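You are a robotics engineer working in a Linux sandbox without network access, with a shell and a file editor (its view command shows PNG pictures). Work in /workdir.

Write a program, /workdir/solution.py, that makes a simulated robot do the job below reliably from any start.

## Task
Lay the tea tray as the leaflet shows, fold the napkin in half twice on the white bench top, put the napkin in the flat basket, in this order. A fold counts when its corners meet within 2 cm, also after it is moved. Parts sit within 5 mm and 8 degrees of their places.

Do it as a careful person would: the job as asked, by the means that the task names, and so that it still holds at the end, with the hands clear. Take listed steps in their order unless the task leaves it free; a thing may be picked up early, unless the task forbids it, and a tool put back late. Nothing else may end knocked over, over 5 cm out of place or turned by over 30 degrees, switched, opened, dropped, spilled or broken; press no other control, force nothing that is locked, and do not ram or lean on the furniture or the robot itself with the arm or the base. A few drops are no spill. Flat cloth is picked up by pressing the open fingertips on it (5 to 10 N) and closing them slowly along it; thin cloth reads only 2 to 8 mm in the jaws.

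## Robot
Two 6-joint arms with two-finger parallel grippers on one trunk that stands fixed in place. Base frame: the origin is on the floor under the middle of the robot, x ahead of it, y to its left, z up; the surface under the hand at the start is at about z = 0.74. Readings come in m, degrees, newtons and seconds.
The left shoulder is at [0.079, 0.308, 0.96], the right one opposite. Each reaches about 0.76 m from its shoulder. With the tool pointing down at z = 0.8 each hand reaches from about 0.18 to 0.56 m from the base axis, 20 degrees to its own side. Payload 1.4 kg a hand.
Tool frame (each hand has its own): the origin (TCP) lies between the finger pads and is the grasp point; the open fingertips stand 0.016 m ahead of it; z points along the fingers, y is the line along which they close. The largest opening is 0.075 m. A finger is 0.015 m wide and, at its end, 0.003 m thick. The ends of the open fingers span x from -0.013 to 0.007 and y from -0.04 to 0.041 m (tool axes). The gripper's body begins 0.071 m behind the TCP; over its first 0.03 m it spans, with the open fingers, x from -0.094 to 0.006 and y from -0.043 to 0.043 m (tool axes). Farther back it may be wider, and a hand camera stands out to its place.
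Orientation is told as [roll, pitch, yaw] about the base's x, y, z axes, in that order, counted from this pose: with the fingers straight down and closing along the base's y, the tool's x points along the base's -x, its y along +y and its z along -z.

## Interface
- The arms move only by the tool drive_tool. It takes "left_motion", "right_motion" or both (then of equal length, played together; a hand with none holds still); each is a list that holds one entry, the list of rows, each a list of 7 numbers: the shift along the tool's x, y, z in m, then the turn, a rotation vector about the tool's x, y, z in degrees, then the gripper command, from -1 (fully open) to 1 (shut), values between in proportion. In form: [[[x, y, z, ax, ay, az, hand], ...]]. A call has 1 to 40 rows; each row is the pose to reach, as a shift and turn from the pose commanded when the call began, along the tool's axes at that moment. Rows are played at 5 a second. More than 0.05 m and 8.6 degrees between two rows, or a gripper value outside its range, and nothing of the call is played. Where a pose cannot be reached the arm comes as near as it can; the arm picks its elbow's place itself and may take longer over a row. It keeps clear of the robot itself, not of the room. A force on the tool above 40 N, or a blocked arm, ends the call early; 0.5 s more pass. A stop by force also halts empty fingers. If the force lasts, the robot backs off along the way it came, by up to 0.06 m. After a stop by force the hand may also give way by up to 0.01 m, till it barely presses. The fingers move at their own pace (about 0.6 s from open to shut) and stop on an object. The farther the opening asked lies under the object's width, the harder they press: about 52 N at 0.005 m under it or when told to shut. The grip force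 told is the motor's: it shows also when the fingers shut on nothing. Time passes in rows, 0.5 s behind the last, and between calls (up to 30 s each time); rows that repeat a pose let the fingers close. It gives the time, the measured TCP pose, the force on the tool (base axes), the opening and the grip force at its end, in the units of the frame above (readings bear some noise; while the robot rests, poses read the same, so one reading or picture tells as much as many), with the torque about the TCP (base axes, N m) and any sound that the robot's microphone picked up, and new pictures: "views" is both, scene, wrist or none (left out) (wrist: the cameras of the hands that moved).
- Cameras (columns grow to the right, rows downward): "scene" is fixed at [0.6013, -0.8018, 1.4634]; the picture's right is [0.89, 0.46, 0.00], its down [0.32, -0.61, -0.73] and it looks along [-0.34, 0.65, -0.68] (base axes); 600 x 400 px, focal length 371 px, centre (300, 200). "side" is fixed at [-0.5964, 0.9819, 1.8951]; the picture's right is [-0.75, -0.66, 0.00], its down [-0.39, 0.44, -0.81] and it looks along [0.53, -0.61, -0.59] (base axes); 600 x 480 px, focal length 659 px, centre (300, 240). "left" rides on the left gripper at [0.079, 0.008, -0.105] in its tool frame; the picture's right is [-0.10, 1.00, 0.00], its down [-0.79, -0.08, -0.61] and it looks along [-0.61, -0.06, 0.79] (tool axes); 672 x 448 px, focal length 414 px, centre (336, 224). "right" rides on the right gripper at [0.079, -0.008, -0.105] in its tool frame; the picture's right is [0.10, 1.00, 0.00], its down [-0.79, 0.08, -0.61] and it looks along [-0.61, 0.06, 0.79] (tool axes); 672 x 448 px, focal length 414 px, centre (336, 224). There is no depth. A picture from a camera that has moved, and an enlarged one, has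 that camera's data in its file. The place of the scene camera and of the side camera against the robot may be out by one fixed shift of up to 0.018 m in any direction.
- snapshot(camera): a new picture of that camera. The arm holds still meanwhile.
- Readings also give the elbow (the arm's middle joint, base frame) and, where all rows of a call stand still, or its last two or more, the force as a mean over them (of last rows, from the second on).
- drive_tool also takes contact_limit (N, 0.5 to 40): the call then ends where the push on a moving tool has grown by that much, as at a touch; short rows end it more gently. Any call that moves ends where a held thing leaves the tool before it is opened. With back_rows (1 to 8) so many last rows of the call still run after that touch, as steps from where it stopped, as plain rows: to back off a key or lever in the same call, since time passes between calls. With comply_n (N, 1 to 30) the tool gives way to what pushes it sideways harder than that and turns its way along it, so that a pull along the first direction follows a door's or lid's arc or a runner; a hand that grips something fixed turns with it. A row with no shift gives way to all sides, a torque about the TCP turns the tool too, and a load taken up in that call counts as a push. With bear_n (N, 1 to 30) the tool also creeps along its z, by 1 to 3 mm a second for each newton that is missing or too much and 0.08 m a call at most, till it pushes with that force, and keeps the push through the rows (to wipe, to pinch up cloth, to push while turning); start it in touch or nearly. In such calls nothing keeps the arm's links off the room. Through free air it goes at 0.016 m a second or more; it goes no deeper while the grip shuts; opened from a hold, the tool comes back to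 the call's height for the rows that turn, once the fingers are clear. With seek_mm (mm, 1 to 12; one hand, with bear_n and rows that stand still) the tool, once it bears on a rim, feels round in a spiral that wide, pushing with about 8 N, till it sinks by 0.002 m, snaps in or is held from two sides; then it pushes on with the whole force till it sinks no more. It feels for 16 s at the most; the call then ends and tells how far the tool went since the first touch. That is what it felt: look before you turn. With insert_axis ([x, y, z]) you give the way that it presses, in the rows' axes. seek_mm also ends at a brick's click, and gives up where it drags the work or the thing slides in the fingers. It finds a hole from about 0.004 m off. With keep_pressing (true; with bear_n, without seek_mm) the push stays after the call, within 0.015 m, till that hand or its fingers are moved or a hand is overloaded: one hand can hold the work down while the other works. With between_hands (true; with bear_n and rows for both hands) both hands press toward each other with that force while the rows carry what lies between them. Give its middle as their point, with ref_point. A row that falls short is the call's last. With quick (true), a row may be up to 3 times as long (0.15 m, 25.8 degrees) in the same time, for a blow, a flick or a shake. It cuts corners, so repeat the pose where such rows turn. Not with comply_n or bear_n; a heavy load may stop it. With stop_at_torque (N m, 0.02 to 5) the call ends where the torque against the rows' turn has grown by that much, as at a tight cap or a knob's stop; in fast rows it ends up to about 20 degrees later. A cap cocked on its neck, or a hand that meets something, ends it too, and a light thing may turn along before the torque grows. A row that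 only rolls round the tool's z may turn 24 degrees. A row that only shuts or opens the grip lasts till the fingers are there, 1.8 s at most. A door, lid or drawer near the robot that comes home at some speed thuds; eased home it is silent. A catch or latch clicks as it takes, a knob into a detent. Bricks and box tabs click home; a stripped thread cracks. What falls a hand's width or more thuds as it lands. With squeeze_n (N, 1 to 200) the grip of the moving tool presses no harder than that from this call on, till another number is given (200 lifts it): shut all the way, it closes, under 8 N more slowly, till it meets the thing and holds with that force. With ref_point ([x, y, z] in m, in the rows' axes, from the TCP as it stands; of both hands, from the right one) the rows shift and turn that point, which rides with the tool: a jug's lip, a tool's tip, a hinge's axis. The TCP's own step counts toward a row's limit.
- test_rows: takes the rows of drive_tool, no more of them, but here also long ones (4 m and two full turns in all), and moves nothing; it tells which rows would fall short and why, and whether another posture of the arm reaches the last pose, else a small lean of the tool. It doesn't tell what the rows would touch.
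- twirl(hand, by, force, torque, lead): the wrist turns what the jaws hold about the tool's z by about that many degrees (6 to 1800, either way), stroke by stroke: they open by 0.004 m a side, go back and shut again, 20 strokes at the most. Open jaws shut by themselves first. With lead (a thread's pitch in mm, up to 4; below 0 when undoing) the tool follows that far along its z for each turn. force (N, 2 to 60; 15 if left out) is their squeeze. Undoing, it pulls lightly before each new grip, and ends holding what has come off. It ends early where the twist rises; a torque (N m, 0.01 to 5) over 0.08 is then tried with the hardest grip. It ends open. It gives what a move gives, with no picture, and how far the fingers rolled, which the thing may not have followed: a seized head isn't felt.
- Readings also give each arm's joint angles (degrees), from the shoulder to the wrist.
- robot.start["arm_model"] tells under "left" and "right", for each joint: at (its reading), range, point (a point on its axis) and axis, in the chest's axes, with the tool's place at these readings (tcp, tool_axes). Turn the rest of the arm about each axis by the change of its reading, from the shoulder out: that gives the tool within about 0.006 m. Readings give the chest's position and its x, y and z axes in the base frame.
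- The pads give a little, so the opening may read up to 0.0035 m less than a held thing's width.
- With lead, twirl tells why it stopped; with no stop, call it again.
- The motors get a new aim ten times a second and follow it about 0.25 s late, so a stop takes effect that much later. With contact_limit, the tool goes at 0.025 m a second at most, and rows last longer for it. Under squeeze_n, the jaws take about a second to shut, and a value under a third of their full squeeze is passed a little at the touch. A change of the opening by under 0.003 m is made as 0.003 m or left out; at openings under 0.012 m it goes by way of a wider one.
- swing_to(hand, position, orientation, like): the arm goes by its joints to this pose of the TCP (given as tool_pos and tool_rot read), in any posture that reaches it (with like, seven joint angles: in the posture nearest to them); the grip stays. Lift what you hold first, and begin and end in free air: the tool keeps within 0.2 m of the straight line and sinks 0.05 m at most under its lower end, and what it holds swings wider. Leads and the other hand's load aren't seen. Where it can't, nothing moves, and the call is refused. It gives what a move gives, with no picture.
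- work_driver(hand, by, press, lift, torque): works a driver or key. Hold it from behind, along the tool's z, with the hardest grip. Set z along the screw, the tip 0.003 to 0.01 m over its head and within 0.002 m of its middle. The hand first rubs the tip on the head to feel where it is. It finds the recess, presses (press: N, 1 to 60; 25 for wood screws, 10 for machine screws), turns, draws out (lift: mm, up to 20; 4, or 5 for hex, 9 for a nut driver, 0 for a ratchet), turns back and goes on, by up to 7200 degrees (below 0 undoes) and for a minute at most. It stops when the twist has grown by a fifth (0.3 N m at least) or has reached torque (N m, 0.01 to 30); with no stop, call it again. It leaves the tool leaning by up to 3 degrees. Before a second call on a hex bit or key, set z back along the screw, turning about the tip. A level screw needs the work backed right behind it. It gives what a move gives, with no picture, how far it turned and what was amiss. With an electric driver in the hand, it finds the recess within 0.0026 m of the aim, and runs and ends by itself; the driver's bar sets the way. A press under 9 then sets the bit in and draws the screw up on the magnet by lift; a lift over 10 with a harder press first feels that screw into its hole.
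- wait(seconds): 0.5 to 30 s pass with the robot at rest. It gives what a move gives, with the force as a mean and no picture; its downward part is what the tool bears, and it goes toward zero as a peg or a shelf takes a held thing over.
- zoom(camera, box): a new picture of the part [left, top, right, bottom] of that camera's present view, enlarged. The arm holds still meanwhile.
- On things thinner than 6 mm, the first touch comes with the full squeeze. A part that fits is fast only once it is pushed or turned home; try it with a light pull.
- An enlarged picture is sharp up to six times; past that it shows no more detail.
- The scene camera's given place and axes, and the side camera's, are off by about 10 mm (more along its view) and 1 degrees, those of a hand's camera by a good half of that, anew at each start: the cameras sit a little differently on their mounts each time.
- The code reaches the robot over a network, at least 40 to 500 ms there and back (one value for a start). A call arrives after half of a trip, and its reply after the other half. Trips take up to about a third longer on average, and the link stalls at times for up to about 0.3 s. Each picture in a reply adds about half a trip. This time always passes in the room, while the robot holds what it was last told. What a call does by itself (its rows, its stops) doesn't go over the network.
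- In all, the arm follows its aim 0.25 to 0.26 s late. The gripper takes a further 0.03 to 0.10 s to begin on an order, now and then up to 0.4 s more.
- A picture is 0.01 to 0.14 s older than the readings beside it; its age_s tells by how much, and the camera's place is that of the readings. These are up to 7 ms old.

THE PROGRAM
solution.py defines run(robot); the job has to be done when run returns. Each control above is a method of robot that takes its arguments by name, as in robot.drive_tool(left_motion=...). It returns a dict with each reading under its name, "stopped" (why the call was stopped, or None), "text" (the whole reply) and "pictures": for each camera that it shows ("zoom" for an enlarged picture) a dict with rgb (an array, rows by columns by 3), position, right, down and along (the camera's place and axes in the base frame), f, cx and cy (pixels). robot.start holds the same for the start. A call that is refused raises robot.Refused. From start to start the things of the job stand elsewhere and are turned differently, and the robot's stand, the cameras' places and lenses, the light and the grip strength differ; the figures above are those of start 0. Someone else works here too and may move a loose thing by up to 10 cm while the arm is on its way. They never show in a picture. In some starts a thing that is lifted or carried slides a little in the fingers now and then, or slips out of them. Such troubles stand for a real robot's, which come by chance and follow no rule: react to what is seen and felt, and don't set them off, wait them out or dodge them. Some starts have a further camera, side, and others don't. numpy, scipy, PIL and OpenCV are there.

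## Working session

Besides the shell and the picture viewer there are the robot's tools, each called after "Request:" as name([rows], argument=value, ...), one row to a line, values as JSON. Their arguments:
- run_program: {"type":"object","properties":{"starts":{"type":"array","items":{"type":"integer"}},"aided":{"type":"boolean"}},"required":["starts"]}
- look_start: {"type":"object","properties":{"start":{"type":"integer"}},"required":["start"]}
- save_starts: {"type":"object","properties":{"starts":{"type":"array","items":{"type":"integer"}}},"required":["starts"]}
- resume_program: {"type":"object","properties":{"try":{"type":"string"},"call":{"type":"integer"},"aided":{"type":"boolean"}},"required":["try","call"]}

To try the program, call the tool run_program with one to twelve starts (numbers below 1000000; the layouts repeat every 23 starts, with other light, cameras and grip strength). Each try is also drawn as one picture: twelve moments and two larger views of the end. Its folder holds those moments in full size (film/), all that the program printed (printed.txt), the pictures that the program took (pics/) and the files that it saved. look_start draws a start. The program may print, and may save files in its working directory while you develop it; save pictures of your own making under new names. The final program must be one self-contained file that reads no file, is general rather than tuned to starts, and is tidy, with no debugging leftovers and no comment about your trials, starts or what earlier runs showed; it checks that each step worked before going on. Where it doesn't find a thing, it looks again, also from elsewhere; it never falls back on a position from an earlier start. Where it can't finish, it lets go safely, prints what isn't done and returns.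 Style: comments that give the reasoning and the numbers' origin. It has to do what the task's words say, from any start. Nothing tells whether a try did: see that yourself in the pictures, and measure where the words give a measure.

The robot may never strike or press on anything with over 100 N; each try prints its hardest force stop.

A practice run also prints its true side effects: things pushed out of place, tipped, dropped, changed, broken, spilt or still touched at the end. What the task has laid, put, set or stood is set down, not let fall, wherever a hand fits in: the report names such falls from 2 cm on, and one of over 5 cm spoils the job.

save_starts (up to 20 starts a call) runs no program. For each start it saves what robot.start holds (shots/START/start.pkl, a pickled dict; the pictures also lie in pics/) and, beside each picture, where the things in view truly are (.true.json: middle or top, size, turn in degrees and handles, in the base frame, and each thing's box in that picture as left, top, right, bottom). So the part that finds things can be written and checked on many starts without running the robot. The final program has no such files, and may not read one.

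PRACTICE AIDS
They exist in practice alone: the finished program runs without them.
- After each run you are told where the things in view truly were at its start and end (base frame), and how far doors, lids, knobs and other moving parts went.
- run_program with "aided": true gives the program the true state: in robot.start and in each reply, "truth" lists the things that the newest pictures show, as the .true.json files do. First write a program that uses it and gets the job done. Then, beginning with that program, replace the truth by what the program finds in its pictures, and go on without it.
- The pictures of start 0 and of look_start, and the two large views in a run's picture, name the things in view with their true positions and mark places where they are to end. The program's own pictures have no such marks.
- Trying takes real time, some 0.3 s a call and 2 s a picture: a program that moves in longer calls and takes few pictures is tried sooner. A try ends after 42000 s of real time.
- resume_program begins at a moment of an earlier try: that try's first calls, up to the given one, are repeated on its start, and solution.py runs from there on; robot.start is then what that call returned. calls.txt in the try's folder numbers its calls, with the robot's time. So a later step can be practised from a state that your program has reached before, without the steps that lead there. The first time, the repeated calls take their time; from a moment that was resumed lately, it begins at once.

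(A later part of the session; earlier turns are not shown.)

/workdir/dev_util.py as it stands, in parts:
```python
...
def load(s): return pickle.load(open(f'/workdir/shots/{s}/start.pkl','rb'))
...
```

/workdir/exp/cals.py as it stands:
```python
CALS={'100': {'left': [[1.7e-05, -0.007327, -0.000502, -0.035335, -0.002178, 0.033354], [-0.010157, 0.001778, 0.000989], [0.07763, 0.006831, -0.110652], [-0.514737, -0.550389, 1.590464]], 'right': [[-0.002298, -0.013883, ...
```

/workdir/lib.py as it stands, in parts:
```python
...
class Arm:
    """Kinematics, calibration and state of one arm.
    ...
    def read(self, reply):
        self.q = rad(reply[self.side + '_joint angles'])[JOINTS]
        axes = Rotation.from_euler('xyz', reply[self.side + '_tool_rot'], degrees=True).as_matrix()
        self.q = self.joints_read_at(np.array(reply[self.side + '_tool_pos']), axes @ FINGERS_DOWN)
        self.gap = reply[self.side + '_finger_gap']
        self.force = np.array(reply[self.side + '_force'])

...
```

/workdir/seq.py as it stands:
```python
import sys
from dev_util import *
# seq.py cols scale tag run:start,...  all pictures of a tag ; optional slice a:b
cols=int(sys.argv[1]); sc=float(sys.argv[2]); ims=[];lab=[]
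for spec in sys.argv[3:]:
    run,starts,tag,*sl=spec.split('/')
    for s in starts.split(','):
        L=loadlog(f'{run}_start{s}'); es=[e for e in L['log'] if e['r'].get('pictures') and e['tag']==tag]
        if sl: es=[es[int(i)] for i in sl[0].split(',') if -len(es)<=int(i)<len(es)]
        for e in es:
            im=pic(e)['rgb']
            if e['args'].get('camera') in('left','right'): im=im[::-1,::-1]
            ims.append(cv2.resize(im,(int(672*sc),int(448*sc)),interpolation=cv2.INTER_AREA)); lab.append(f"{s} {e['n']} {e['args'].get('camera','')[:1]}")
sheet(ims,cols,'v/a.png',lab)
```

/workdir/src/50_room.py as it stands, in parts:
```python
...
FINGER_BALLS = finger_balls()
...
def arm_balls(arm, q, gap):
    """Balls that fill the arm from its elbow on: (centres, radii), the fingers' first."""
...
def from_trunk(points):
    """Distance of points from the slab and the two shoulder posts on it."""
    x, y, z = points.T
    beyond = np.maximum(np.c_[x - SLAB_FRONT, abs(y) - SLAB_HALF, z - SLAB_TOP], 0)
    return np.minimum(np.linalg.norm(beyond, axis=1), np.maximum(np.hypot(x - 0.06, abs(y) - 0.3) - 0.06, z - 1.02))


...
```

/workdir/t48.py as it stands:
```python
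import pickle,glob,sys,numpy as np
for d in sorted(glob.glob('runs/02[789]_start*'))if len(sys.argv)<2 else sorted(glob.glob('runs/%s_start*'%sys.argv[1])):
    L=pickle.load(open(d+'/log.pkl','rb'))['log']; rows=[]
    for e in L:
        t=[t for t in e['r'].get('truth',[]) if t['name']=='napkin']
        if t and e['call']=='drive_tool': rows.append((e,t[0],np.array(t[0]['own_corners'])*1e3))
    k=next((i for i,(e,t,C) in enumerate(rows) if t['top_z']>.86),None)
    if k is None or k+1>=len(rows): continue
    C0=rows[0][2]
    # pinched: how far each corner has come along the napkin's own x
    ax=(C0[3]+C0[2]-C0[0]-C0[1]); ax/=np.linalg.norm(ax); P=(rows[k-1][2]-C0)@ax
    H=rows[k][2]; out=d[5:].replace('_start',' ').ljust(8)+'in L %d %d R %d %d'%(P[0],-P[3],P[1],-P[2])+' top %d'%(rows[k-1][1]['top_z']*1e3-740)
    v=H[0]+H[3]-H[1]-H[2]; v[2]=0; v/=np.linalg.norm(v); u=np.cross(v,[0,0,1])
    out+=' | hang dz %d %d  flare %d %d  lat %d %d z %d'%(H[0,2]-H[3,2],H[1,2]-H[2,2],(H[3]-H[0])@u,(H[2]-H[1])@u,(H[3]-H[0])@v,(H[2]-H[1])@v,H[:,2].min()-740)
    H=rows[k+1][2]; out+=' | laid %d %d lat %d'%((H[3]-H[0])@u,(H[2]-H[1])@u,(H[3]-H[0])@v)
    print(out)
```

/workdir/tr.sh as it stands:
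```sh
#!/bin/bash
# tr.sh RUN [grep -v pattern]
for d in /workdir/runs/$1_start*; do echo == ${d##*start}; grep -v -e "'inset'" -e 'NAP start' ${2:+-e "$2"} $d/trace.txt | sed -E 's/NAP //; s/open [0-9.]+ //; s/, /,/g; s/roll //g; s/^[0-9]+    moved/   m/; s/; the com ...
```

Request:
run_program(starts=[100,101,102,103,104,111,19,20], aided=true)

```text
start 100: the program ran to its end; ended at 195 s after 86 calls; force stops 0; side effects: none; picture: runs/031_start100/film.png
truly, at the start (base frame, m): tea tray middle [0.321, 0.421, 0.748], turned -77.0 degrees; clay teapot middle [0.54, 0.249, 0.773], turned 10.0 degrees; tea tin middle [0.62, 0.45, 0.774], turned -54.0 degrees; small cup middle [0.296, 0.226, 0.768], turned -7.0 degrees; small cup middle [0.508, -0.215, 0.768], turned -23.0 degrees; small cup middle [0.513, -0.429, 0.768], turned -31.0 degrees; tea strainer middle [0.602, -0.327, 0.758], turned 117.0 degrees; teapot lid middle [0.499, -0.301, 0.753], turned -85.0 degrees; napkin middle [0.384, -0.001, 0.74], its own corners [[0.229, 0.158, 0.742], [0.226, -0.145, 0.741], [0.53, -0.153, 0.741], [0.532, 0.149, 0.741]], 100% lying open; white bench top top [0.528, 0.0, 0.74], turned -90.0 degrees; napkin basket top [0.299, -0.322, 0.744], turned -93.0 degrees; flat basket middle [0.299, -0.322, 0.754], turned -93.0 degrees
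truly, at the end (base frame, m): tea tray middle [0.321, 0.421, 0.748], turned -77.0 degrees; clay teapot middle [0.54, 0.249, 0.773], turned 10.0 degrees; tea tin middle [0.62, 0.45, 0.774], turned -54.0 degrees; small cup middle [0.296, 0.226, 0.768], turned -7.0 degrees; small cup middle [0.508, -0.215, 0.768], turned -23.0 degrees; small cup middle [0.513, -0.429, 0.768], turned -31.0 degrees; tea strainer middle [0.602, -0.327, 0.758], turned 117.0 degrees; teapot lid middle [0.499, -0.301, 0.753], turned -85.0 degrees; napkin middle [0.405, 0.02, 0.742], its own corners [[0.516, 0.147, 0.741], [0.426, -0.138, 0.741], [0.431, -0.144, 0.742], [0.515, 0.145, 0.741]], 53% lying open; white bench top top [0.528, 0.0, 0.74], turned -90.0 degrees; napkin basket top [0.301, -0.321, 0.744], turned -94.0 degrees; flat basket middle [0.301, -0.321, 0.754], turned -94.0 degrees

start 101: the program ran to its end; ended at 99 s after 53 calls; force stops 0; side effects: tea napkin is still touched; picture: runs/031_start101/film.png
truly, at the start (base frame, m): tea tray middle [0.347, 0.134, 0.748], turned -180.0 degrees; clay teapot middle [0.567, 0.177, 0.773], turned 82.0 degrees; tea tin middle [0.476, 0.33, 0.774], turned -168.0 degrees; small cup middle [0.585, 0.003, 0.768], turned -136.0 degrees; small cup middle [0.543, -0.553, 0.768], turned 179.0 degrees; small cup middle [0.573, -0.633, 0.768], turned -79.0 degrees; tea strainer middle [0.587, -0.145, 0.758], turned 49.0 degrees; teapot lid middle [0.605, -0.311, 0.753], turned -73.0 degrees; napkin middle [0.384, -0.151, 0.74], its own corners [[0.229, 0.008, 0.742], [0.226, -0.295, 0.741], [0.53, -0.303, 0.741], [0.532, -0.001, 0.741]], 100% lying open; white bench top top [0.528, -0.15, 0.74], turned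 -90.0 degrees; napkin basket top [0.306, -0.435, 0.744], turned -92.0 degrees; flat basket middle [0.306, -0.435, 0.754], turned -92.0 degrees
truly, at the end (base frame, m): tea tray middle [0.347, 0.134, 0.748], turned -180.0 degrees; clay teapot middle [0.567, 0.177, 0.773], turned 82.0 degrees; tea tin middle [0.476, 0.33, 0.774], turned -168.0 degrees; small cup middle [0.585, 0.003, 0.768], turned -136.0 degrees; small cup middle [0.543, -0.553, 0.768], turned 179.0 degrees; small cup middle [0.573, -0.633, 0.768], turned -79.0 degrees; tea strainer middle [0.587, -0.145, 0.759], turned 49.0 degrees; teapot lid middle [0.605, -0.311, 0.753], turned -73.0 degrees; napkin middle [0.443, -0.143, 0.749], its own corners [[0.491, 0.017, 0.741], [0.505, -0.285, 0.741], [0.505, -0.291, 0.742], [0.505, 0.008, 0.741]], 49% lying open; white bench top top [0.528, -0.15, 0.74], turned -90.0 degrees; flat basket middle [0.306, -0.435, 0.754], turned -92.0 degrees; leaflet middle [0.77, -0.099, 0.873], turned -89.0 degrees
GAVE UP no grip

start 102: the program ran to its end; ended at 82 s after 27 calls; force stops 1, the hardest at 40 N; side effects: none; picture: runs/031_start102/film.png
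truly, at the start (base frame, m): tea tray middle [0.298, 0.346, 0.748], turned -91.0 degrees; clay teapot middle [0.528, 0.232, 0.773], turned -14.0 degrees; tea tin middle [0.709, 0.344, 0.774], turned 104.0 degrees; small cup middle [0.481, 0.455, 0.768], turned 46.0 degrees; small cup middle [0.549, -0.198, 0.768], turned 107.0 degrees; small cup middle [0.663, -0.268, 0.768], turned 169.0 degrees; tea strainer middle [0.456, -0.194, 0.758], turned 5.0 degrees; teapot lid middle [0.569, -0.456, 0.753], turned -9.0 degrees; napkin middle [0.384, -0.001, 0.74], its own corners [[0.229, 0.158, 0.742], [0.226, -0.145, 0.741], [0.53, -0.153, 0.741], [0.532, 0.149, 0.741]], 100% lying open; white bench top top [0.528, 0.0, 0.74], turned -90.0 degrees; napkin basket top [0.29, -0.309, 0.744], turned -86.0 degrees; flat basket middle [0.29, -0.309, 0.754], turned -86.0 degrees
truly, at the end (base frame, m): tea tray middle [0.298, 0.346, 0.748], turned -91.0 degrees; clay teapot middle [0.528, 0.232, 0.773], turned -14.0 degrees; tea tin middle [0.709, 0.344, 0.774], turned 104.0 degrees; small cup middle [0.481, 0.455, 0.768], turned 46.0 degrees; small cup middle [0.549, -0.198, 0.768], turned 107.0 degrees; small cup middle [0.663, -0.268, 0.768], turned 169.0 degrees; tea strainer middle [0.456, -0.194, 0.758], turned 5.0 degrees; teapot lid middle [0.569, -0.456, 0.753], turned -9.0 degrees; napkin middle [0.422, 0.032, 0.742], its own corners [[0.53, 0.165, 0.741], [0.45, -0.126, 0.741], [0.455, -0.131, 0.742], [0.527, 0.162, 0.742]], 54% lying open; white bench top top [0.528, 0.0, 0.74], turned -90.0 degrees; napkin basket top [0.29, -0.309, 0.744], turned -86.0 degrees; flat basket middle [0.29, -0.309, 0.754], turned -86.0 degrees; leaflet middle [0.723, 0.001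, 0.873], turned -90.0 degrees
GAVE UP stopped

start 103: the program ran to its end; ended at 107 s after 56 calls; force stops 0; side effects: tea napkin is still touched; picture: runs/031_start103/film.png
truly, at the start (base frame, m): tea tray middle [0.373, 0.486, 0.748], turned 86.0 degrees; clay teapot middle [0.55, 0.246, 0.773], turned -9.0 degrees; tea tin middle [0.592, 0.383, 0.774], turned -148.0 degrees; small cup middle [0.625, 0.484, 0.768], turned -12.0 degrees; small cup middle [0.697, -0.273, 0.768], turned 96.0 degrees; small cup middle [0.554, -0.358, 0.768], turned 58.0 degrees; tea strainer middle [0.546, -0.449, 0.758], turned 82.0 degrees; teapot lid middle [0.456, -0.282, 0.753], turned -28.0 degrees; napkin middle [0.384, -0.001, 0.74], its own corners [[0.229, 0.158, 0.742], [0.226, -0.145, 0.741], [0.53, -0.153, 0.741], [0.532, 0.149, 0.741]], 100% lying open; white bench top top [0.528, 0.0, 0.74], turned -90.0 degrees; napkin basket top [0.283, -0.289, 0.744], turned -91.0 degrees; flat basket middle [0.283, -0.289, 0.754], turned -91.0 degrees
truly, at the end (base frame, m): tea tray middle [0.373, 0.486, 0.748], turned 86.0 degrees; clay teapot middle [0.55, 0.246, 0.773], turned -9.0 degrees; tea tin middle [0.592, 0.383, 0.774], turned -148.0 degrees; small cup middle [0.625, 0.484, 0.768], turned -12.0 degrees; small cup middle [0.697, -0.273, 0.768], turned 96.0 degrees; small cup middle [0.554, -0.358, 0.768], turned 58.0 degrees; tea strainer middle [0.546, -0.449, 0.758], turned 82.0 degrees; teapot lid middle [0.456, -0.282, 0.753], turned -28.0 degrees; napkin middle [0.407, -0.035, 0.753], its own corners [[0.463, 0.115, 0.741], [0.434, -0.186, 0.741], [0.495, -0.17, 0.781], [0.484, 0.114, 0.741]], 51% lying open; white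 bench top top [0.528, 0.0, 0.74], turned -90.0 degrees; napkin basket top [0.281, -0.295, 0.744], turned -91.0 degrees; flat basket middle [0.281, -0.295, 0.754], turned -91.0 degrees; leaflet middle [0.745, 0.088, 0.873], turned -92.0 degrees
GAVE UP no grip

start 104: the program ran to its end; ended at 62 s after 27 calls; force stops 0; side effects: none; picture: runs/031_start104/film.png
truly, at the start (base frame, m): tea tray middle [0.365, 0.238, 0.748], turned -81.0 degrees; clay teapot middle [0.57, 0.172, 0.773], turned 180.0 degrees; tea tin middle [0.597, 0.432, 0.774], turned -125.0 degrees; small cup middle [0.55, 0.331, 0.768], turned -114.0 degrees; small cup middle [0.576, -0.349, 0.768], turned -113.0 degrees; small cup middle [0.656, -0.444, 0.768], turned 93.0 degrees; tea strainer middle [0.517, -0.475, 0.758], turned -150.0 degrees; teapot lid middle [0.565, -0.259, 0.753], turned 2.0 degrees; napkin middle [0.369, -0.112, 0.74], its own corners [[0.206, 0.038, 0.742], [0.219, -0.264, 0.741], [0.523, -0.256, 0.741], [0.509, 0.046, 0.741]], 100% lying open; white bench top top [0.528, -0.1, 0.74], turned -90.0 degrees; napkin basket top [0.294, -0.393, 0.744], turned -85.0 degrees; flat basket middle [0.294, -0.393, 0.754], turned -85.0 degrees
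truly, at the end (base frame, m): tea tray middle [0.365, 0.238, 0.748], turned -81.0 degrees; clay teapot middle [0.57, 0.172, 0.773], turned 180.0 degrees; tea tin middle [0.597, 0.432, 0.774], turned -125.0 degrees; small cup middle [0.55, 0.331, 0.768], turned -114.0 degrees; small cup middle [0.576, -0.349, 0.768], turned -113.0 degrees; small cup middle [0.656, -0.444, 0.768], turned 93.0 degrees; tea strainer middle [0.517, -0.475, 0.758], turned -150.0 degrees; teapot lid middle [0.565, -0.259, 0.753], turned 2.0 degrees; napkin middle [0.413, -0.078, 0.743], its own corners [[0.521, 0.054, 0.741], [0.43, -0.235, 0.741], [0.431, -0.243, 0.742], [0.534, 0.036, 0.741]], 54% lying open; white bench top top [0.528, -0.1, 0.74], turned -90.0 degrees; napkin basket top [0.294, -0.393, 0.744], turned -85.0 degrees; flat basket middle [0.294, -0.393, 0.754], turned -85.0 degrees
GAVE UP stopped

start 111: the program ran to its end; ended at 63 s after 28 calls; force stops 0; side effects: none; picture: runs/031_start111/film.png
truly, at the start (base frame, m): tea tray middle [0.363, 0.283, 0.748], turned -90.0 degrees; clay teapot middle [0.565, 0.188, 0.773], turned 3.0 degrees; tea tin middle [0.764, 0.268, 0.774], turned -118.0 degrees; small cup middle [0.487, 0.484, 0.768], turned 100.0 degrees; small cup middle [0.535, -0.304, 0.768], turned -117.0 degrees; small cup middle [0.53, -0.396, 0.768], turned -152.0 degrees; tea strainer middle [0.714, -0.318, 0.758], turned -98.0 degrees; teapot lid middle [0.741, -0.41, 0.753], turned -84.0 degrees; napkin middle [0.45, -0.064, 0.74], its own corners [[0.304, 0.103, 0.742], [0.284, -0.198, 0.741], [0.587, -0.225, 0.741], [0.607, 0.077, 0.741]], 100% lying open; white bench top top [0.578, -0.05, 0.74], turned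 -90.0 degrees; napkin basket top [0.342, -0.336, 0.744], turned -84.0 degrees; flat basket middle [0.342, -0.336, 0.754], turned -84.0 degrees
truly, at the end (base frame, m): tea tray middle [0.363, 0.283, 0.748], turned -90.0 degrees; clay teapot middle [0.565, 0.188, 0.773], turned 3.0 degrees; tea tin middle [0.764, 0.268, 0.774], turned -118.0 degrees; small cup middle [0.487, 0.484, 0.768], turned 100.0 degrees; small cup middle [0.535, -0.304, 0.768], turned -117.0 degrees; small cup middle [0.53, -0.396, 0.768], turned -152.0 degrees; tea strainer middle [0.714, -0.318, 0.758], turned -98.0 degrees; teapot lid middle [0.741, -0.41, 0.753], turned -84.0 degrees; napkin middle [0.45, -0.044, 0.742], its own corners [[0.561, 0.087, 0.741], [0.474, -0.203, 0.741], [0.48, -0.208, 0.742], [0.557, 0.085, 0.742]], 54% lying open; white bench top top [0.578, -0.05, 0.74], turned -90.0 degrees; napkin basket top [0.342, -0.336, 0.744], turned -84.0 degrees; flat basket middle [0.342, -0.336, 0.754], turned -84.0 degrees; leaflet middle [0.762, -0.048, 0.873], turned -92.0 degrees
GAVE UP stopped

start 19: the program ran to its end; ended at 61 s after 24 calls; force stops 1, the hardest at 40 N; side effects: none; picture: runs/031_start19/film.png
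truly, at the start (base frame, m): tea tray middle [0.363, 0.283, 0.748], turned -90.0 degrees; clay teapot middle [0.565, 0.188, 0.773], turned 3.0 degrees; tea tin middle [0.764, 0.268, 0.774], turned -118.0 degrees; small cup middle [0.487, 0.484, 0.768], turned 100.0 degrees; small cup middle [0.535, -0.304, 0.768], turned -117.0 degrees; small cup middle [0.53, -0.396, 0.768], turned -152.0 degrees; tea strainer middle [0.714, -0.318, 0.758], turned -98.0 degrees; teapot lid middle [0.741, -0.41, 0.753], turned -84.0 degrees; napkin middle [0.45, -0.064, 0.74], its own corners [[0.304, 0.103, 0.742], [0.284, -0.198, 0.741], [0.587, -0.225, 0.741], [0.607, 0.077, 0.741]], 100% lying open; white bench top top [0.578, -0.05, 0.74], turned -90.0 degrees; napkin basket top [0.342, -0.336, 0.744], turned -84.0 degrees; flat basket middle [0.342, -0.336, 0.754], turned -84.0 degrees
truly, at the end (base frame, m): tea tray middle [0.363, 0.283, 0.748], turned -90.0 degrees; clay teapot middle [0.565, 0.188, 0.773], turned 3.0 degrees; tea tin middle [0.764, 0.268, 0.774], turned -118.0 degrees; small cup middle [0.487, 0.484, 0.768], turned 100.0 degrees; small cup middle [0.535, -0.304, 0.768], turned -117.0 degrees; small cup middle [0.53, -0.396, 0.768], turned -152.0 degrees; tea strainer middle [0.714, -0.318, 0.758], turned -98.0 degrees; teapot lid middle [0.741, -0.41, 0.753], turned -84.0 degrees; napkin middle [0.414, -0.038, 0.744], its own corners [[0.521, 0.094, 0.741], [0.434, -0.197, 0.741], [0.426, -0.202, 0.741], [0.521, 0.085, 0.741]], 48% lying open; white bench top top [0.578, -0.05, 0.74], turned -90.0 degrees; napkin basket top [0.342, -0.336, 0.744], turned -84.0 degrees; flat basket middle [0.342, -0.336, 0.754], turned -84.0 degrees
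GAVE UP stopped

start 20: the program ran to its end; ended at 107 s after 54 calls; force stops 0; side effects: tea napkin is still touched; picture: runs/031_start20/film.png
truly, at the start (base frame, m): tea tray middle [0.319, 0.146, 0.748], turned -95.0 degrees; clay teapot middle [0.534, 0.163, 0.773], turned 176.0 degrees; tea tin middle [0.436, 0.324, 0.774], turned -13.0 degrees; small cup middle [0.615, 0.332, 0.768], turned -129.0 degrees; small cup middle [0.578, -0.316, 0.768], turned 22.0 degrees; small cup middle [0.478, -0.533, 0.768], turned 161.0 degrees; tea strainer middle [0.479, -0.415, 0.758], turned -75.0 degrees; teapot lid middle [0.579, -0.586, 0.753], turned -72.0 degrees; napkin middle [0.457, -0.143, 0.74], its own corners [[0.295, 0.008, 0.742], [0.306, -0.293, 0.741], [0.608, -0.289, 0.741], [0.599, 0.012, 0.741]], 100% lying open; white bench top top [0.528, -0.15, 0.74], turned -90.0 degrees; napkin basket top [0.32, -0.442, 0.744], turned -91.0 degrees; flat basket middle [0.32, -0.442, 0.754], turned -91.0 degrees
truly, at the end (base frame, m): tea tray middle [0.317, 0.147, 0.748], turned -95.0 degrees; clay teapot middle [0.534, 0.163, 0.773], turned 176.0 degrees; tea tin middle [0.436, 0.324, 0.774], turned -13.0 degrees; small cup middle [0.615, 0.332, 0.768], turned -129.0 degrees; small cup middle [0.578, -0.316, 0.768], turned 22.0 degrees; small cup middle [0.478, -0.533, 0.768], turned 161.0 degrees; tea strainer middle [0.479, -0.415, 0.758], turned -75.0 degrees; teapot lid middle [0.579, -0.586, 0.753], turned -72.0 degrees; napkin middle [0.483, -0.064, 0.75], its own corners [[0.567, 0.082, 0.741], [0.52, -0.217, 0.741], [0.521, -0.223, 0.742], [0.571, 0.074, 0.741]], 49% lying open; white bench top top [0.528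, -0.15, 0.74], turned -90.0 degrees; napkin basket top [0.32, -0.442, 0.744], turned -91.0 degrees; leaflet middle [0.739, -0.093, 0.873], turned -89.0 degrees; flat basket middle [0.32, -0.442, 0.754], turned -91.0 degrees
GAVE UP no grip
```

```bash
cd /workdir && ./tr.sh 031 'press\|shut\| up \|FIRST' | cut -c1-150
```

```text
== 100
16 hang [31.,-4.,10.] [4.,-2.,-3.] [10.,19.,16.,20.]
20 F1 [-0.,-3.] [7.,-3.] len 302 [-1.,-0.] -1
20 SECOND [0.399,0.02,0.74] A [45,-25,90] [45,10,-90] B [55,-8,90] [28,-8,90] sp 22
27 touch left 2.8 8.0
28 wedged l [3.,-1.5,4.4] 1.3 0.0445
32 lifted l [1.2,-0.8,0.6] -2.8 0.0
32 A [1.,-3.] [6.,-3.] len 301 [0.,-1.] -0
38 touch right -3.7 4.3
45 traced r [-0.3,-1.9,1.1] 2.2 0.056
45 B [1.,-3.] [6.,-3.] len 301 [0.,-1.] -0
51 GRIP 0.0 0.0 top [24.,-32.,-50.] bottom [18.,-29.,-51.]
55 slid [0.,0.,0.] inset 21 deep 195
57 down l [-0.2,1.7,-0.4] 3.7 0.0 r [-0.9,0.2,0.9] 3.1 0.0
57 held [1,-3,0] [8,-305,1] [1,-302,0] max 304 top 18 [514.,145.,741.]
60 A off [1,-3,0] [8,-305,1] [1,-302,0] max 304 top 18 [514.,145.,741.]
61 B open [1,-3,0] [8,-305,1] [1,-302,0] max 304 top 18 [514.,145.,741.]
65 PACKET [1,-3,0] [8,-305,1] [1,-302,0] max 304 top 18 [514.,145.,741.]
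66 CARRY [55,-10,90] [30,-10,90]
72 touch right -3.7 4.2
73 wedged r [0.8,-1.4,2.1] 3.2 0.056
77 LIFT 0.0 [0,-2,0] [3,-303,1] [-4,-299,0] max 303 top 18 [516.,147.,741.]
79 rim [-1,-2,0] [-75,-294,1] [-80,-288,0] max 303 top 18 [516.,147.,741.]
81 laid [-1,-2,0] [-75,-294,1] [-80,-288,0] max 303 top 18 [516.,147.,741.]
85 BASKET [-1,-2,0] [-75,-294,1] [-80,-288,0] max 303 top 18 [516.,147.,741.]
85 in [160.,327.,1.]
== 101
15 hang [15.,-1.,11.] [5.,-5.,4.] [45.,16.,20.,56.]
19 F1 [11.,-9.] [4.,-7.] len 303 [-11.,5.] 4
19 SECOND [0.449,-0.125,0.74] A [55,-25,90] [55,10,-50] B [55,-8,90] [20,-8,90] sp 18
25 touch left 4.6 4.5
26 wedged l [-1.5,-1.1,1.1] 2.4 0.0437
32 lifted l [-0.8,-2.,2.7] 0.3 0.0016
32 A [13.,-10.] [1.,-7.] len 303 [-28.,-11.] 3
38 touch right -2.6 2.8
45 traced r [-2.7,-0.4,2.5] 1.3 0.0559
45 B [13.,-10.] [0.,-9.] len 287 [-25.,-7.] 5
51 GRIP 1.6 0.0 top [-15.,-48.,-48.] bottom [-14.,-42.,-49.]
53 GAVE UP no grip ['run2206']
== 102
16 hang [7.,-6.,11.] [27.,-6.,3.] [12.,16.,19.,23.]
20 F1 [-2.,-4.] [6.,-4.] len 301 [3.,1.] 1
20 moved plan
20 SECOND [0.418,0.036,0.74] A [45,-25,90] [45,0,-90] B [45,-16,90] [28,-16,90] sp 17
26 touch left 3.9 15.3
27 stopped stopped in row 7 (left hand): the force on the tool passed its limit at 40 N (the readings are from after the stop)
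27 GAVE UP stopped ['run2199','wedge2175','move1942']
== 103
17 hang [28.,-1.,3.] [12.,-10.,1.] [22.,35.,36.,25.]
21 F1 [21.,-0.] [32.,-0.] len 301 [-20.,-8.] -2
21 moved plan
21 SECOND [0.41,-0.018,0.74] A [45,-25,90] [45,0,-70] B [45,-8,90] [28,-8,90] sp 21
27 touch left 2.5 8.2
28 wedged l [-0.7,2.2,1.7] 3.5 0.0437
34 lifted l [0.9,0.1,0.2] -1.5 0.0016
34 A [21.,1.] [37.,-1.] len 300 [-34.,-20.] -2
41 touch right 12.7 17.3
48 traced r [-9.5,5.,-12.6] 1.0 0.0562
48 B [21.,1.] [56.,7.] len 302 [-34.,-20.] -2
54 GRIP 1.6 1.6 top [37.,-22.,-12.] bottom [-23.,-40.,-52.]
56 GAVE UP no grip ['run2206']
== 104
17 hang [28.,-4.,12.] [13.,-3.,-1.] [16.,16.,15.,28.]
21 F1 [18.,-13.] [4.,-7.] len 302 [-7.,12.] 5
21 SECOND [0.408,-0.073,0.74] A [45,-12,90] [45,10,-90] B [55,-8,90] [20,-8,90] sp 17
27 stopped None
27 GAVE UP stopped ['run2199','wedge2175','touch2173','move1942']
== 111
17 hang [-2.,-6.,11.] [14.,-6.,2.] [15.,14.,16.,26.]
21 F1 [-3.,-3.] [7.,-3.] len 302 [1.,1.] 0
21 SECOND [0.446,-0.039,0.74] A [55,-25,90] [55,10,-90] B [45,-8,90] [28,-8,90] sp 22
28 stopped None
28 GAVE UP stopped ['run2199','wedge2175','touch2173','move1942']
== 19
14 hang [22.,-11.,7.] [-1.,-7.,13.] [15.,26.,39.,22.]
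18 F1 [3.,-9.] [-6.,-7.] len 303 [-26.,-7.] -9
18 SECOND [0.404,-0.032,0.74] A [45,-25,90] [45,0,-90] B [45,-8,90] [20,-8,90] sp 20
23 touch left 6.3 8.4
24 stopped stopped in row 7 (left hand): the force on the tool passed its limit at 40 N (the readings are from after the stop)
24 GAVE UP stopped ['run2199','wedge2175','move1942']
== 20
17 hang [8.,-4.,14.] [6.,-2.,4.] [20.,12.,16.,34.]
21 F1 [3.,-6.] [7.,-6.] len 301 [-1.,4.] 1
21 moved plan
21 SECOND [0.489,-0.051,0.74] A [55,-25,90] [55,10,-90] B [45,-16,90] [28,-16,90] sp 12
27 touch left 4.4 4.9
28 wedged l [-1.4,-1.4,0.7] 2.7 0.0437
34 lifted l [-0.7,-0.9,0.9] -2.3 0.0016
34 A [4.,-7.] [2.,-7.] len 301 [-14.,-4.] 0
39 touch right -0.1 6.9
46 traced r [0.9,-1.7,4.1] 1.6 0.0559
46 B [5.,-8.] [4.,15.] len 299 [-18.,3.] -1
52 GRIP 1.6 0.2 top [-6.,-47.,-53.] bottom [-7.,-41.,-54.]
54 GAVE UP no grip ['run2206']
```

```bash
cd /workdir && python3 t48.py 031 | cut -c1-100; grep -h -E "press|shut|halt" runs/031_start{101,103,19,100}/trace.txt | head -24 | cut -c1-120; python3 - <<'EOF'
import pickle
for s,n in ((104,27),(111,28),(102,27)):
    e=pickle.load(open(f'/workdir/runs/031_start{s}/log.pkl','rb'))['log'][n-1]; print([l[:260] for l in e['r']['text'].split('\n') if 'reach' in l or 'stop' in l], e['r']['left_force'],e['r']['left_joint angles'])
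EOF
python3 seq.py 4 .5 031/20,101,103/lift 031/20,101,103/enter 031/20,101,103/trace 031/20/grip/0
```

```text
031 100 in L 29 20 R 17 25 top 29 | hang dz -11 3  flare 31 2  lat -1 -2 z 9 | laid 31 3 lat -1
031 101 in L 22 23 R 18 25 top 27 | hang dz -11 -5  flare 14 5  lat -5 -5 z 15 | laid 14 3 lat -4
031 102 in L 29 22 R 25 19 top 29 | hang dz -11 -4  flare 13 30  lat -6 -5 z 12 | laid 7 26 lat -6
031 103 in L 34 19 R 55 26 top 30 | hang dz -3 0  flare 29 20  lat 1 -10 z 22 | laid 28 12 lat 0
031 104 in L 29 21 R 18 27 top 29 | hang dz -12 1  flare 24 4  lat -2 -2 z 15 | laid 28 13 lat -3
031 111 in L 26 22 R 18 23 top 25 | hang dz -12 -2  flare 5 31  lat -5 -4 z 14 | laid -1 14 lat -5
031 19  in L 27 24 R 18 24 top 29 | hang dz -7 -12  flare 18 -1  lat -10 -7 z 15 | laid 22 0 lat -9
031 20  in L 27 21 R 19 23 top 26 | hang dz -14 -4  flare 7 7  lat -3 -3 z 12 | laid 7 6 lat -4
9 press l [-1.8,0.9,1.] 8.6 0.055 r [-2.,0.9,1.] 11.4 0.055
11 shut l [-2.,0.5,1.] 8.0 0.0023 r [-3.3,0.6,0.6] 12.8 0.0067
11 press l [-0.4,0.1,1.] 10.1 0.055 r [-0.2,-0.,1.] 11.1 0.055
13 shut l [-2.1,-0.6,0.5] 9.3 0.002 r [0.4,1.9,0.8] 12.1 0.002
8 press l [-0.3,-1.,1.] 11.6 0.0548 r [-1.8,-0.8,1.] 10.4 0.0548
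10 shut l [-2.7,-0.2,0.4] 12.1 0.0018 r [-4.2,1.1,0.8] 10.3 0.0018
10 press l [1.4,-1.3,1.] 8.1 0.0549 r [-2.7,0.2,1.] 8.9 0.0549
12 shut l [0.2,-1.,0.7] 9.4 0.002 r [-2.8,0.6,0.6] 10.9 0.0023
["left hand out of reach, approached as far as the arm can: row 5 (row 5: the arm would meet the robot's body; short by 0.004 m and 0.0 degrees)"] [-1.7, 5.7, 5.6] [73.9, 48.4, 0.0, 103.3, -10.5, 118.0, -51.2]
["left hand out of reach, approached as far as the arm can: row 5 (row 5: the arm would meet the robot's body; short by 0.005 m and 0.0 degrees)"] [-1.7, 4.3, 4.5] [67.5, 47.3, 0.0, 122.8, -48.4, 110.7, -61.2]
['stops so far: 1, the hardest at 40 N', 'stopped in row 7 (left hand): the force on the tool passed its limit at 40 N (the readings are from after the stop); the commanded pose is now the measured one'] [-0.5, -0.7, -0.5] [64.7, 34.6, 0.0, 138.3, -43.8, 105.8, -53.1]
```

View /workdir/v/a.png

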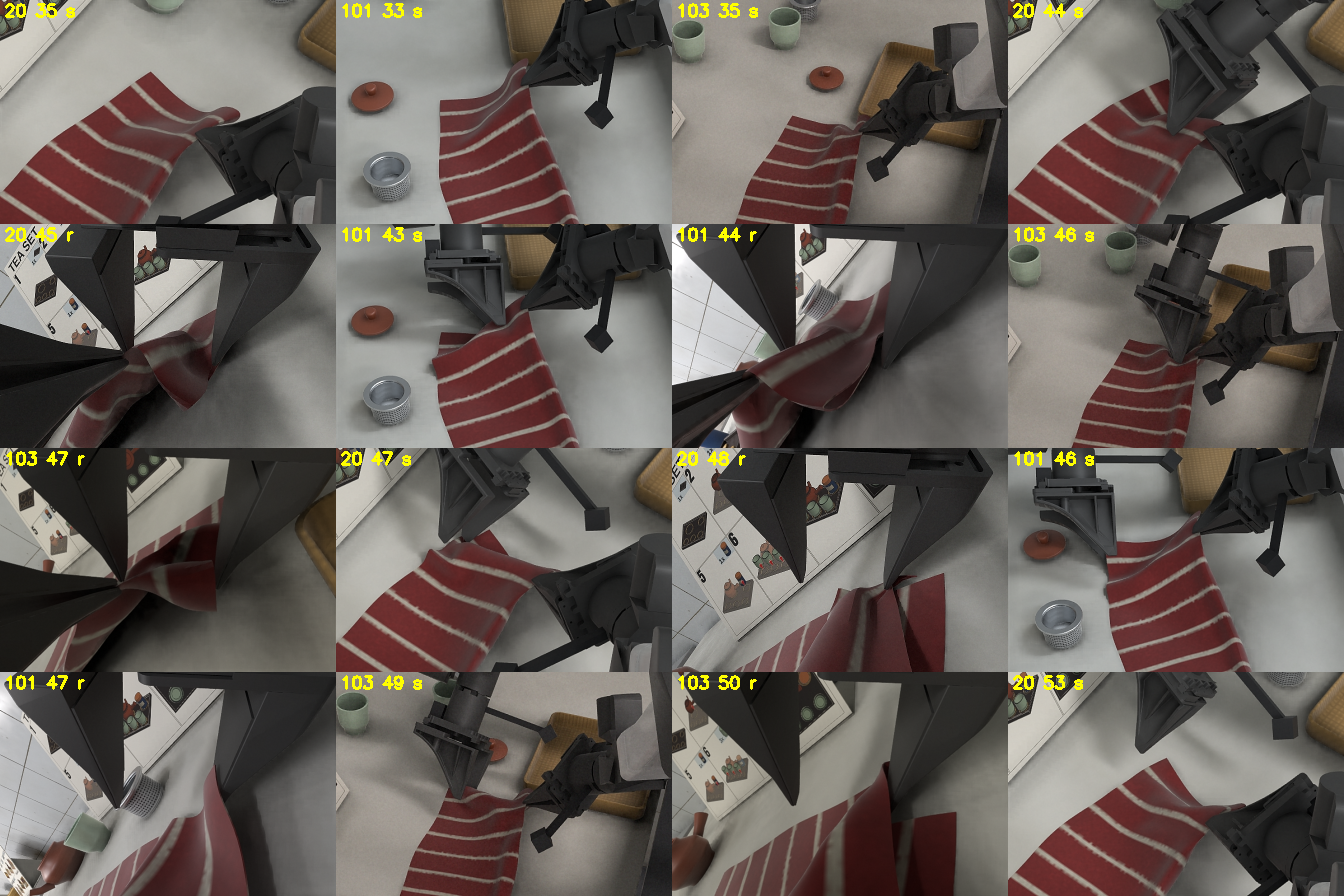

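```bash
cd /workdir && python3 seq.py 2 .95 031/20,101/enter/1 031/20,101/lift
```

```text
(no output)
```

View /workdir/v/a.png

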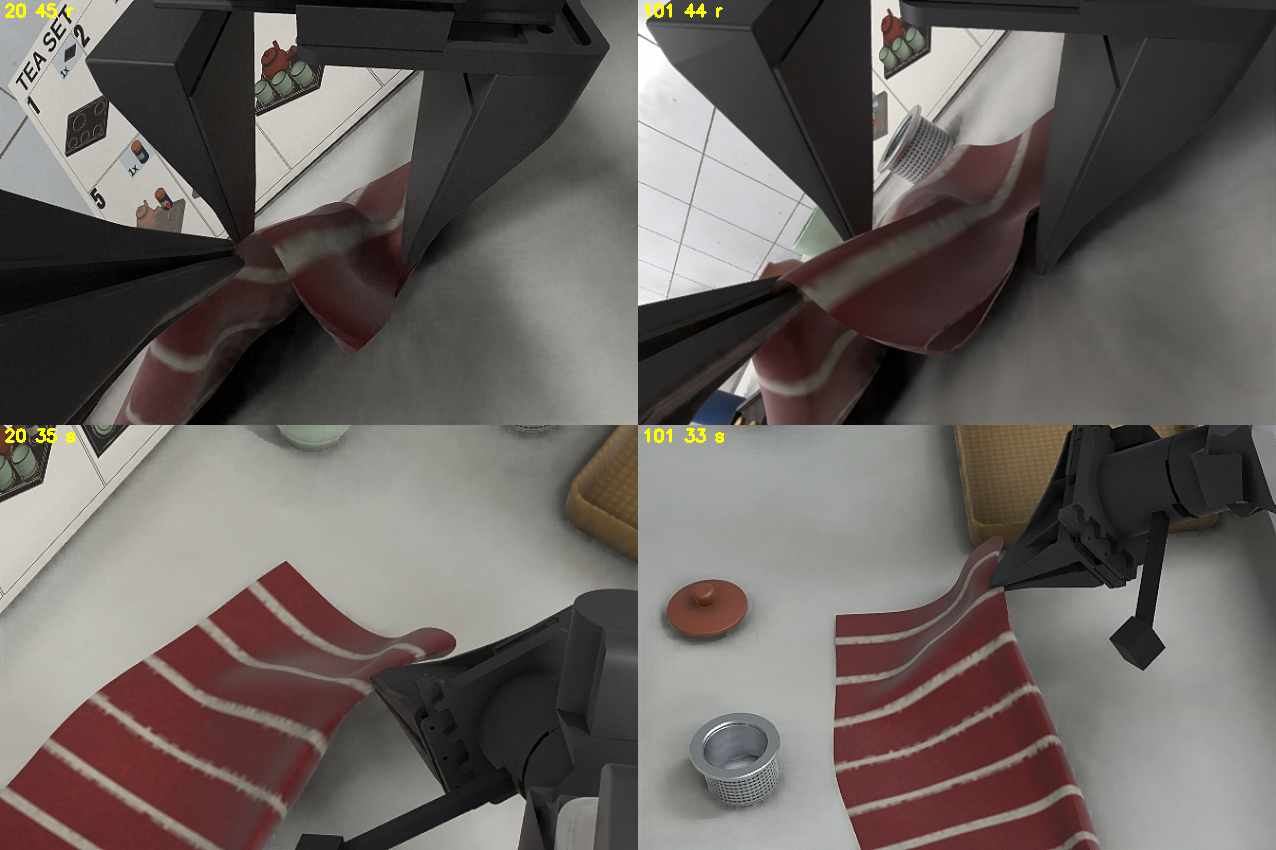

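```bash
cd /workdir && python3 seq.py 3 .6 031/100/lift 031/100/enter && cat > t57.py <<'EOF'
exec(open('t45.py').read().split("if __name__")[0])
import pickle
for s,n in ((104,27),(111,28),(100,27),(103,27),(102,26)):
    L=pickle.load(open(f'/workdir/runs/031_start{s}/log.pkl','rb')); e=L['log'][n-1]; a=Arm(L['start'],'left'); a.read(e['r'])
    c,r=arm_balls(a,a.q,.075); d=from_trunk(c)-r; k=d.argsort()[:4]; nf=2*len(FINGER_BALLS)
    o,sh,m,rr=map(np.array,CALS[str(s)]['left']); a.offset,a.shift=o,sh; c2,r2=arm_balls(a,a.q,.075); d2=from_trunk(c2)-r2
    print(s,k-nf,(d[k]*1e3).round(),c[k[0]].round(3),'true',d2.argmin()-nf,(d2.min()*1e3).round(),np.degrees(o).round(1),(sh*1e3).round())
EOF
python3 t57.py
```

```text
104 [26 10  9  0] [-5.  6. 15. 20.] [0.088 0.204 1.029] true 26 -10.0 [-0.  -0.6  0.  -1.3 -0.4  1.6] [-7.  2. -0.]
111 [26 11 18 10] [-7.  7. 19. 19.] [0.097 0.209 1.031] true 26 -11.0 [-0.  -0.7 -0.1  0.7 -1.5 -0.4] [ 1.  4. -1.]
100 [26 10 11  0] [-20.  10.  17.  19.] [0.095 0.223 1.043] true 26 -20.0 [ 0.  -0.4 -0.  -2.  -0.1  1.9] [-10.   2.   1.]
103 [26 10 11 25] [-9. 21. 21. 29.] [0.093 0.21  1.033] true 26 -7.0 [-0.  -0.2 -0.   0.2  0.4 -1.6] [-1. -2.  2.]
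102 [26 10 11 25] [-19.  16.  22.  23.] [0.094 0.226 1.046] true 26 -20.0 [-0.  -0.5 -0.2  2.4 -2.6 -4.8] [ 7.  4. -1.]
```

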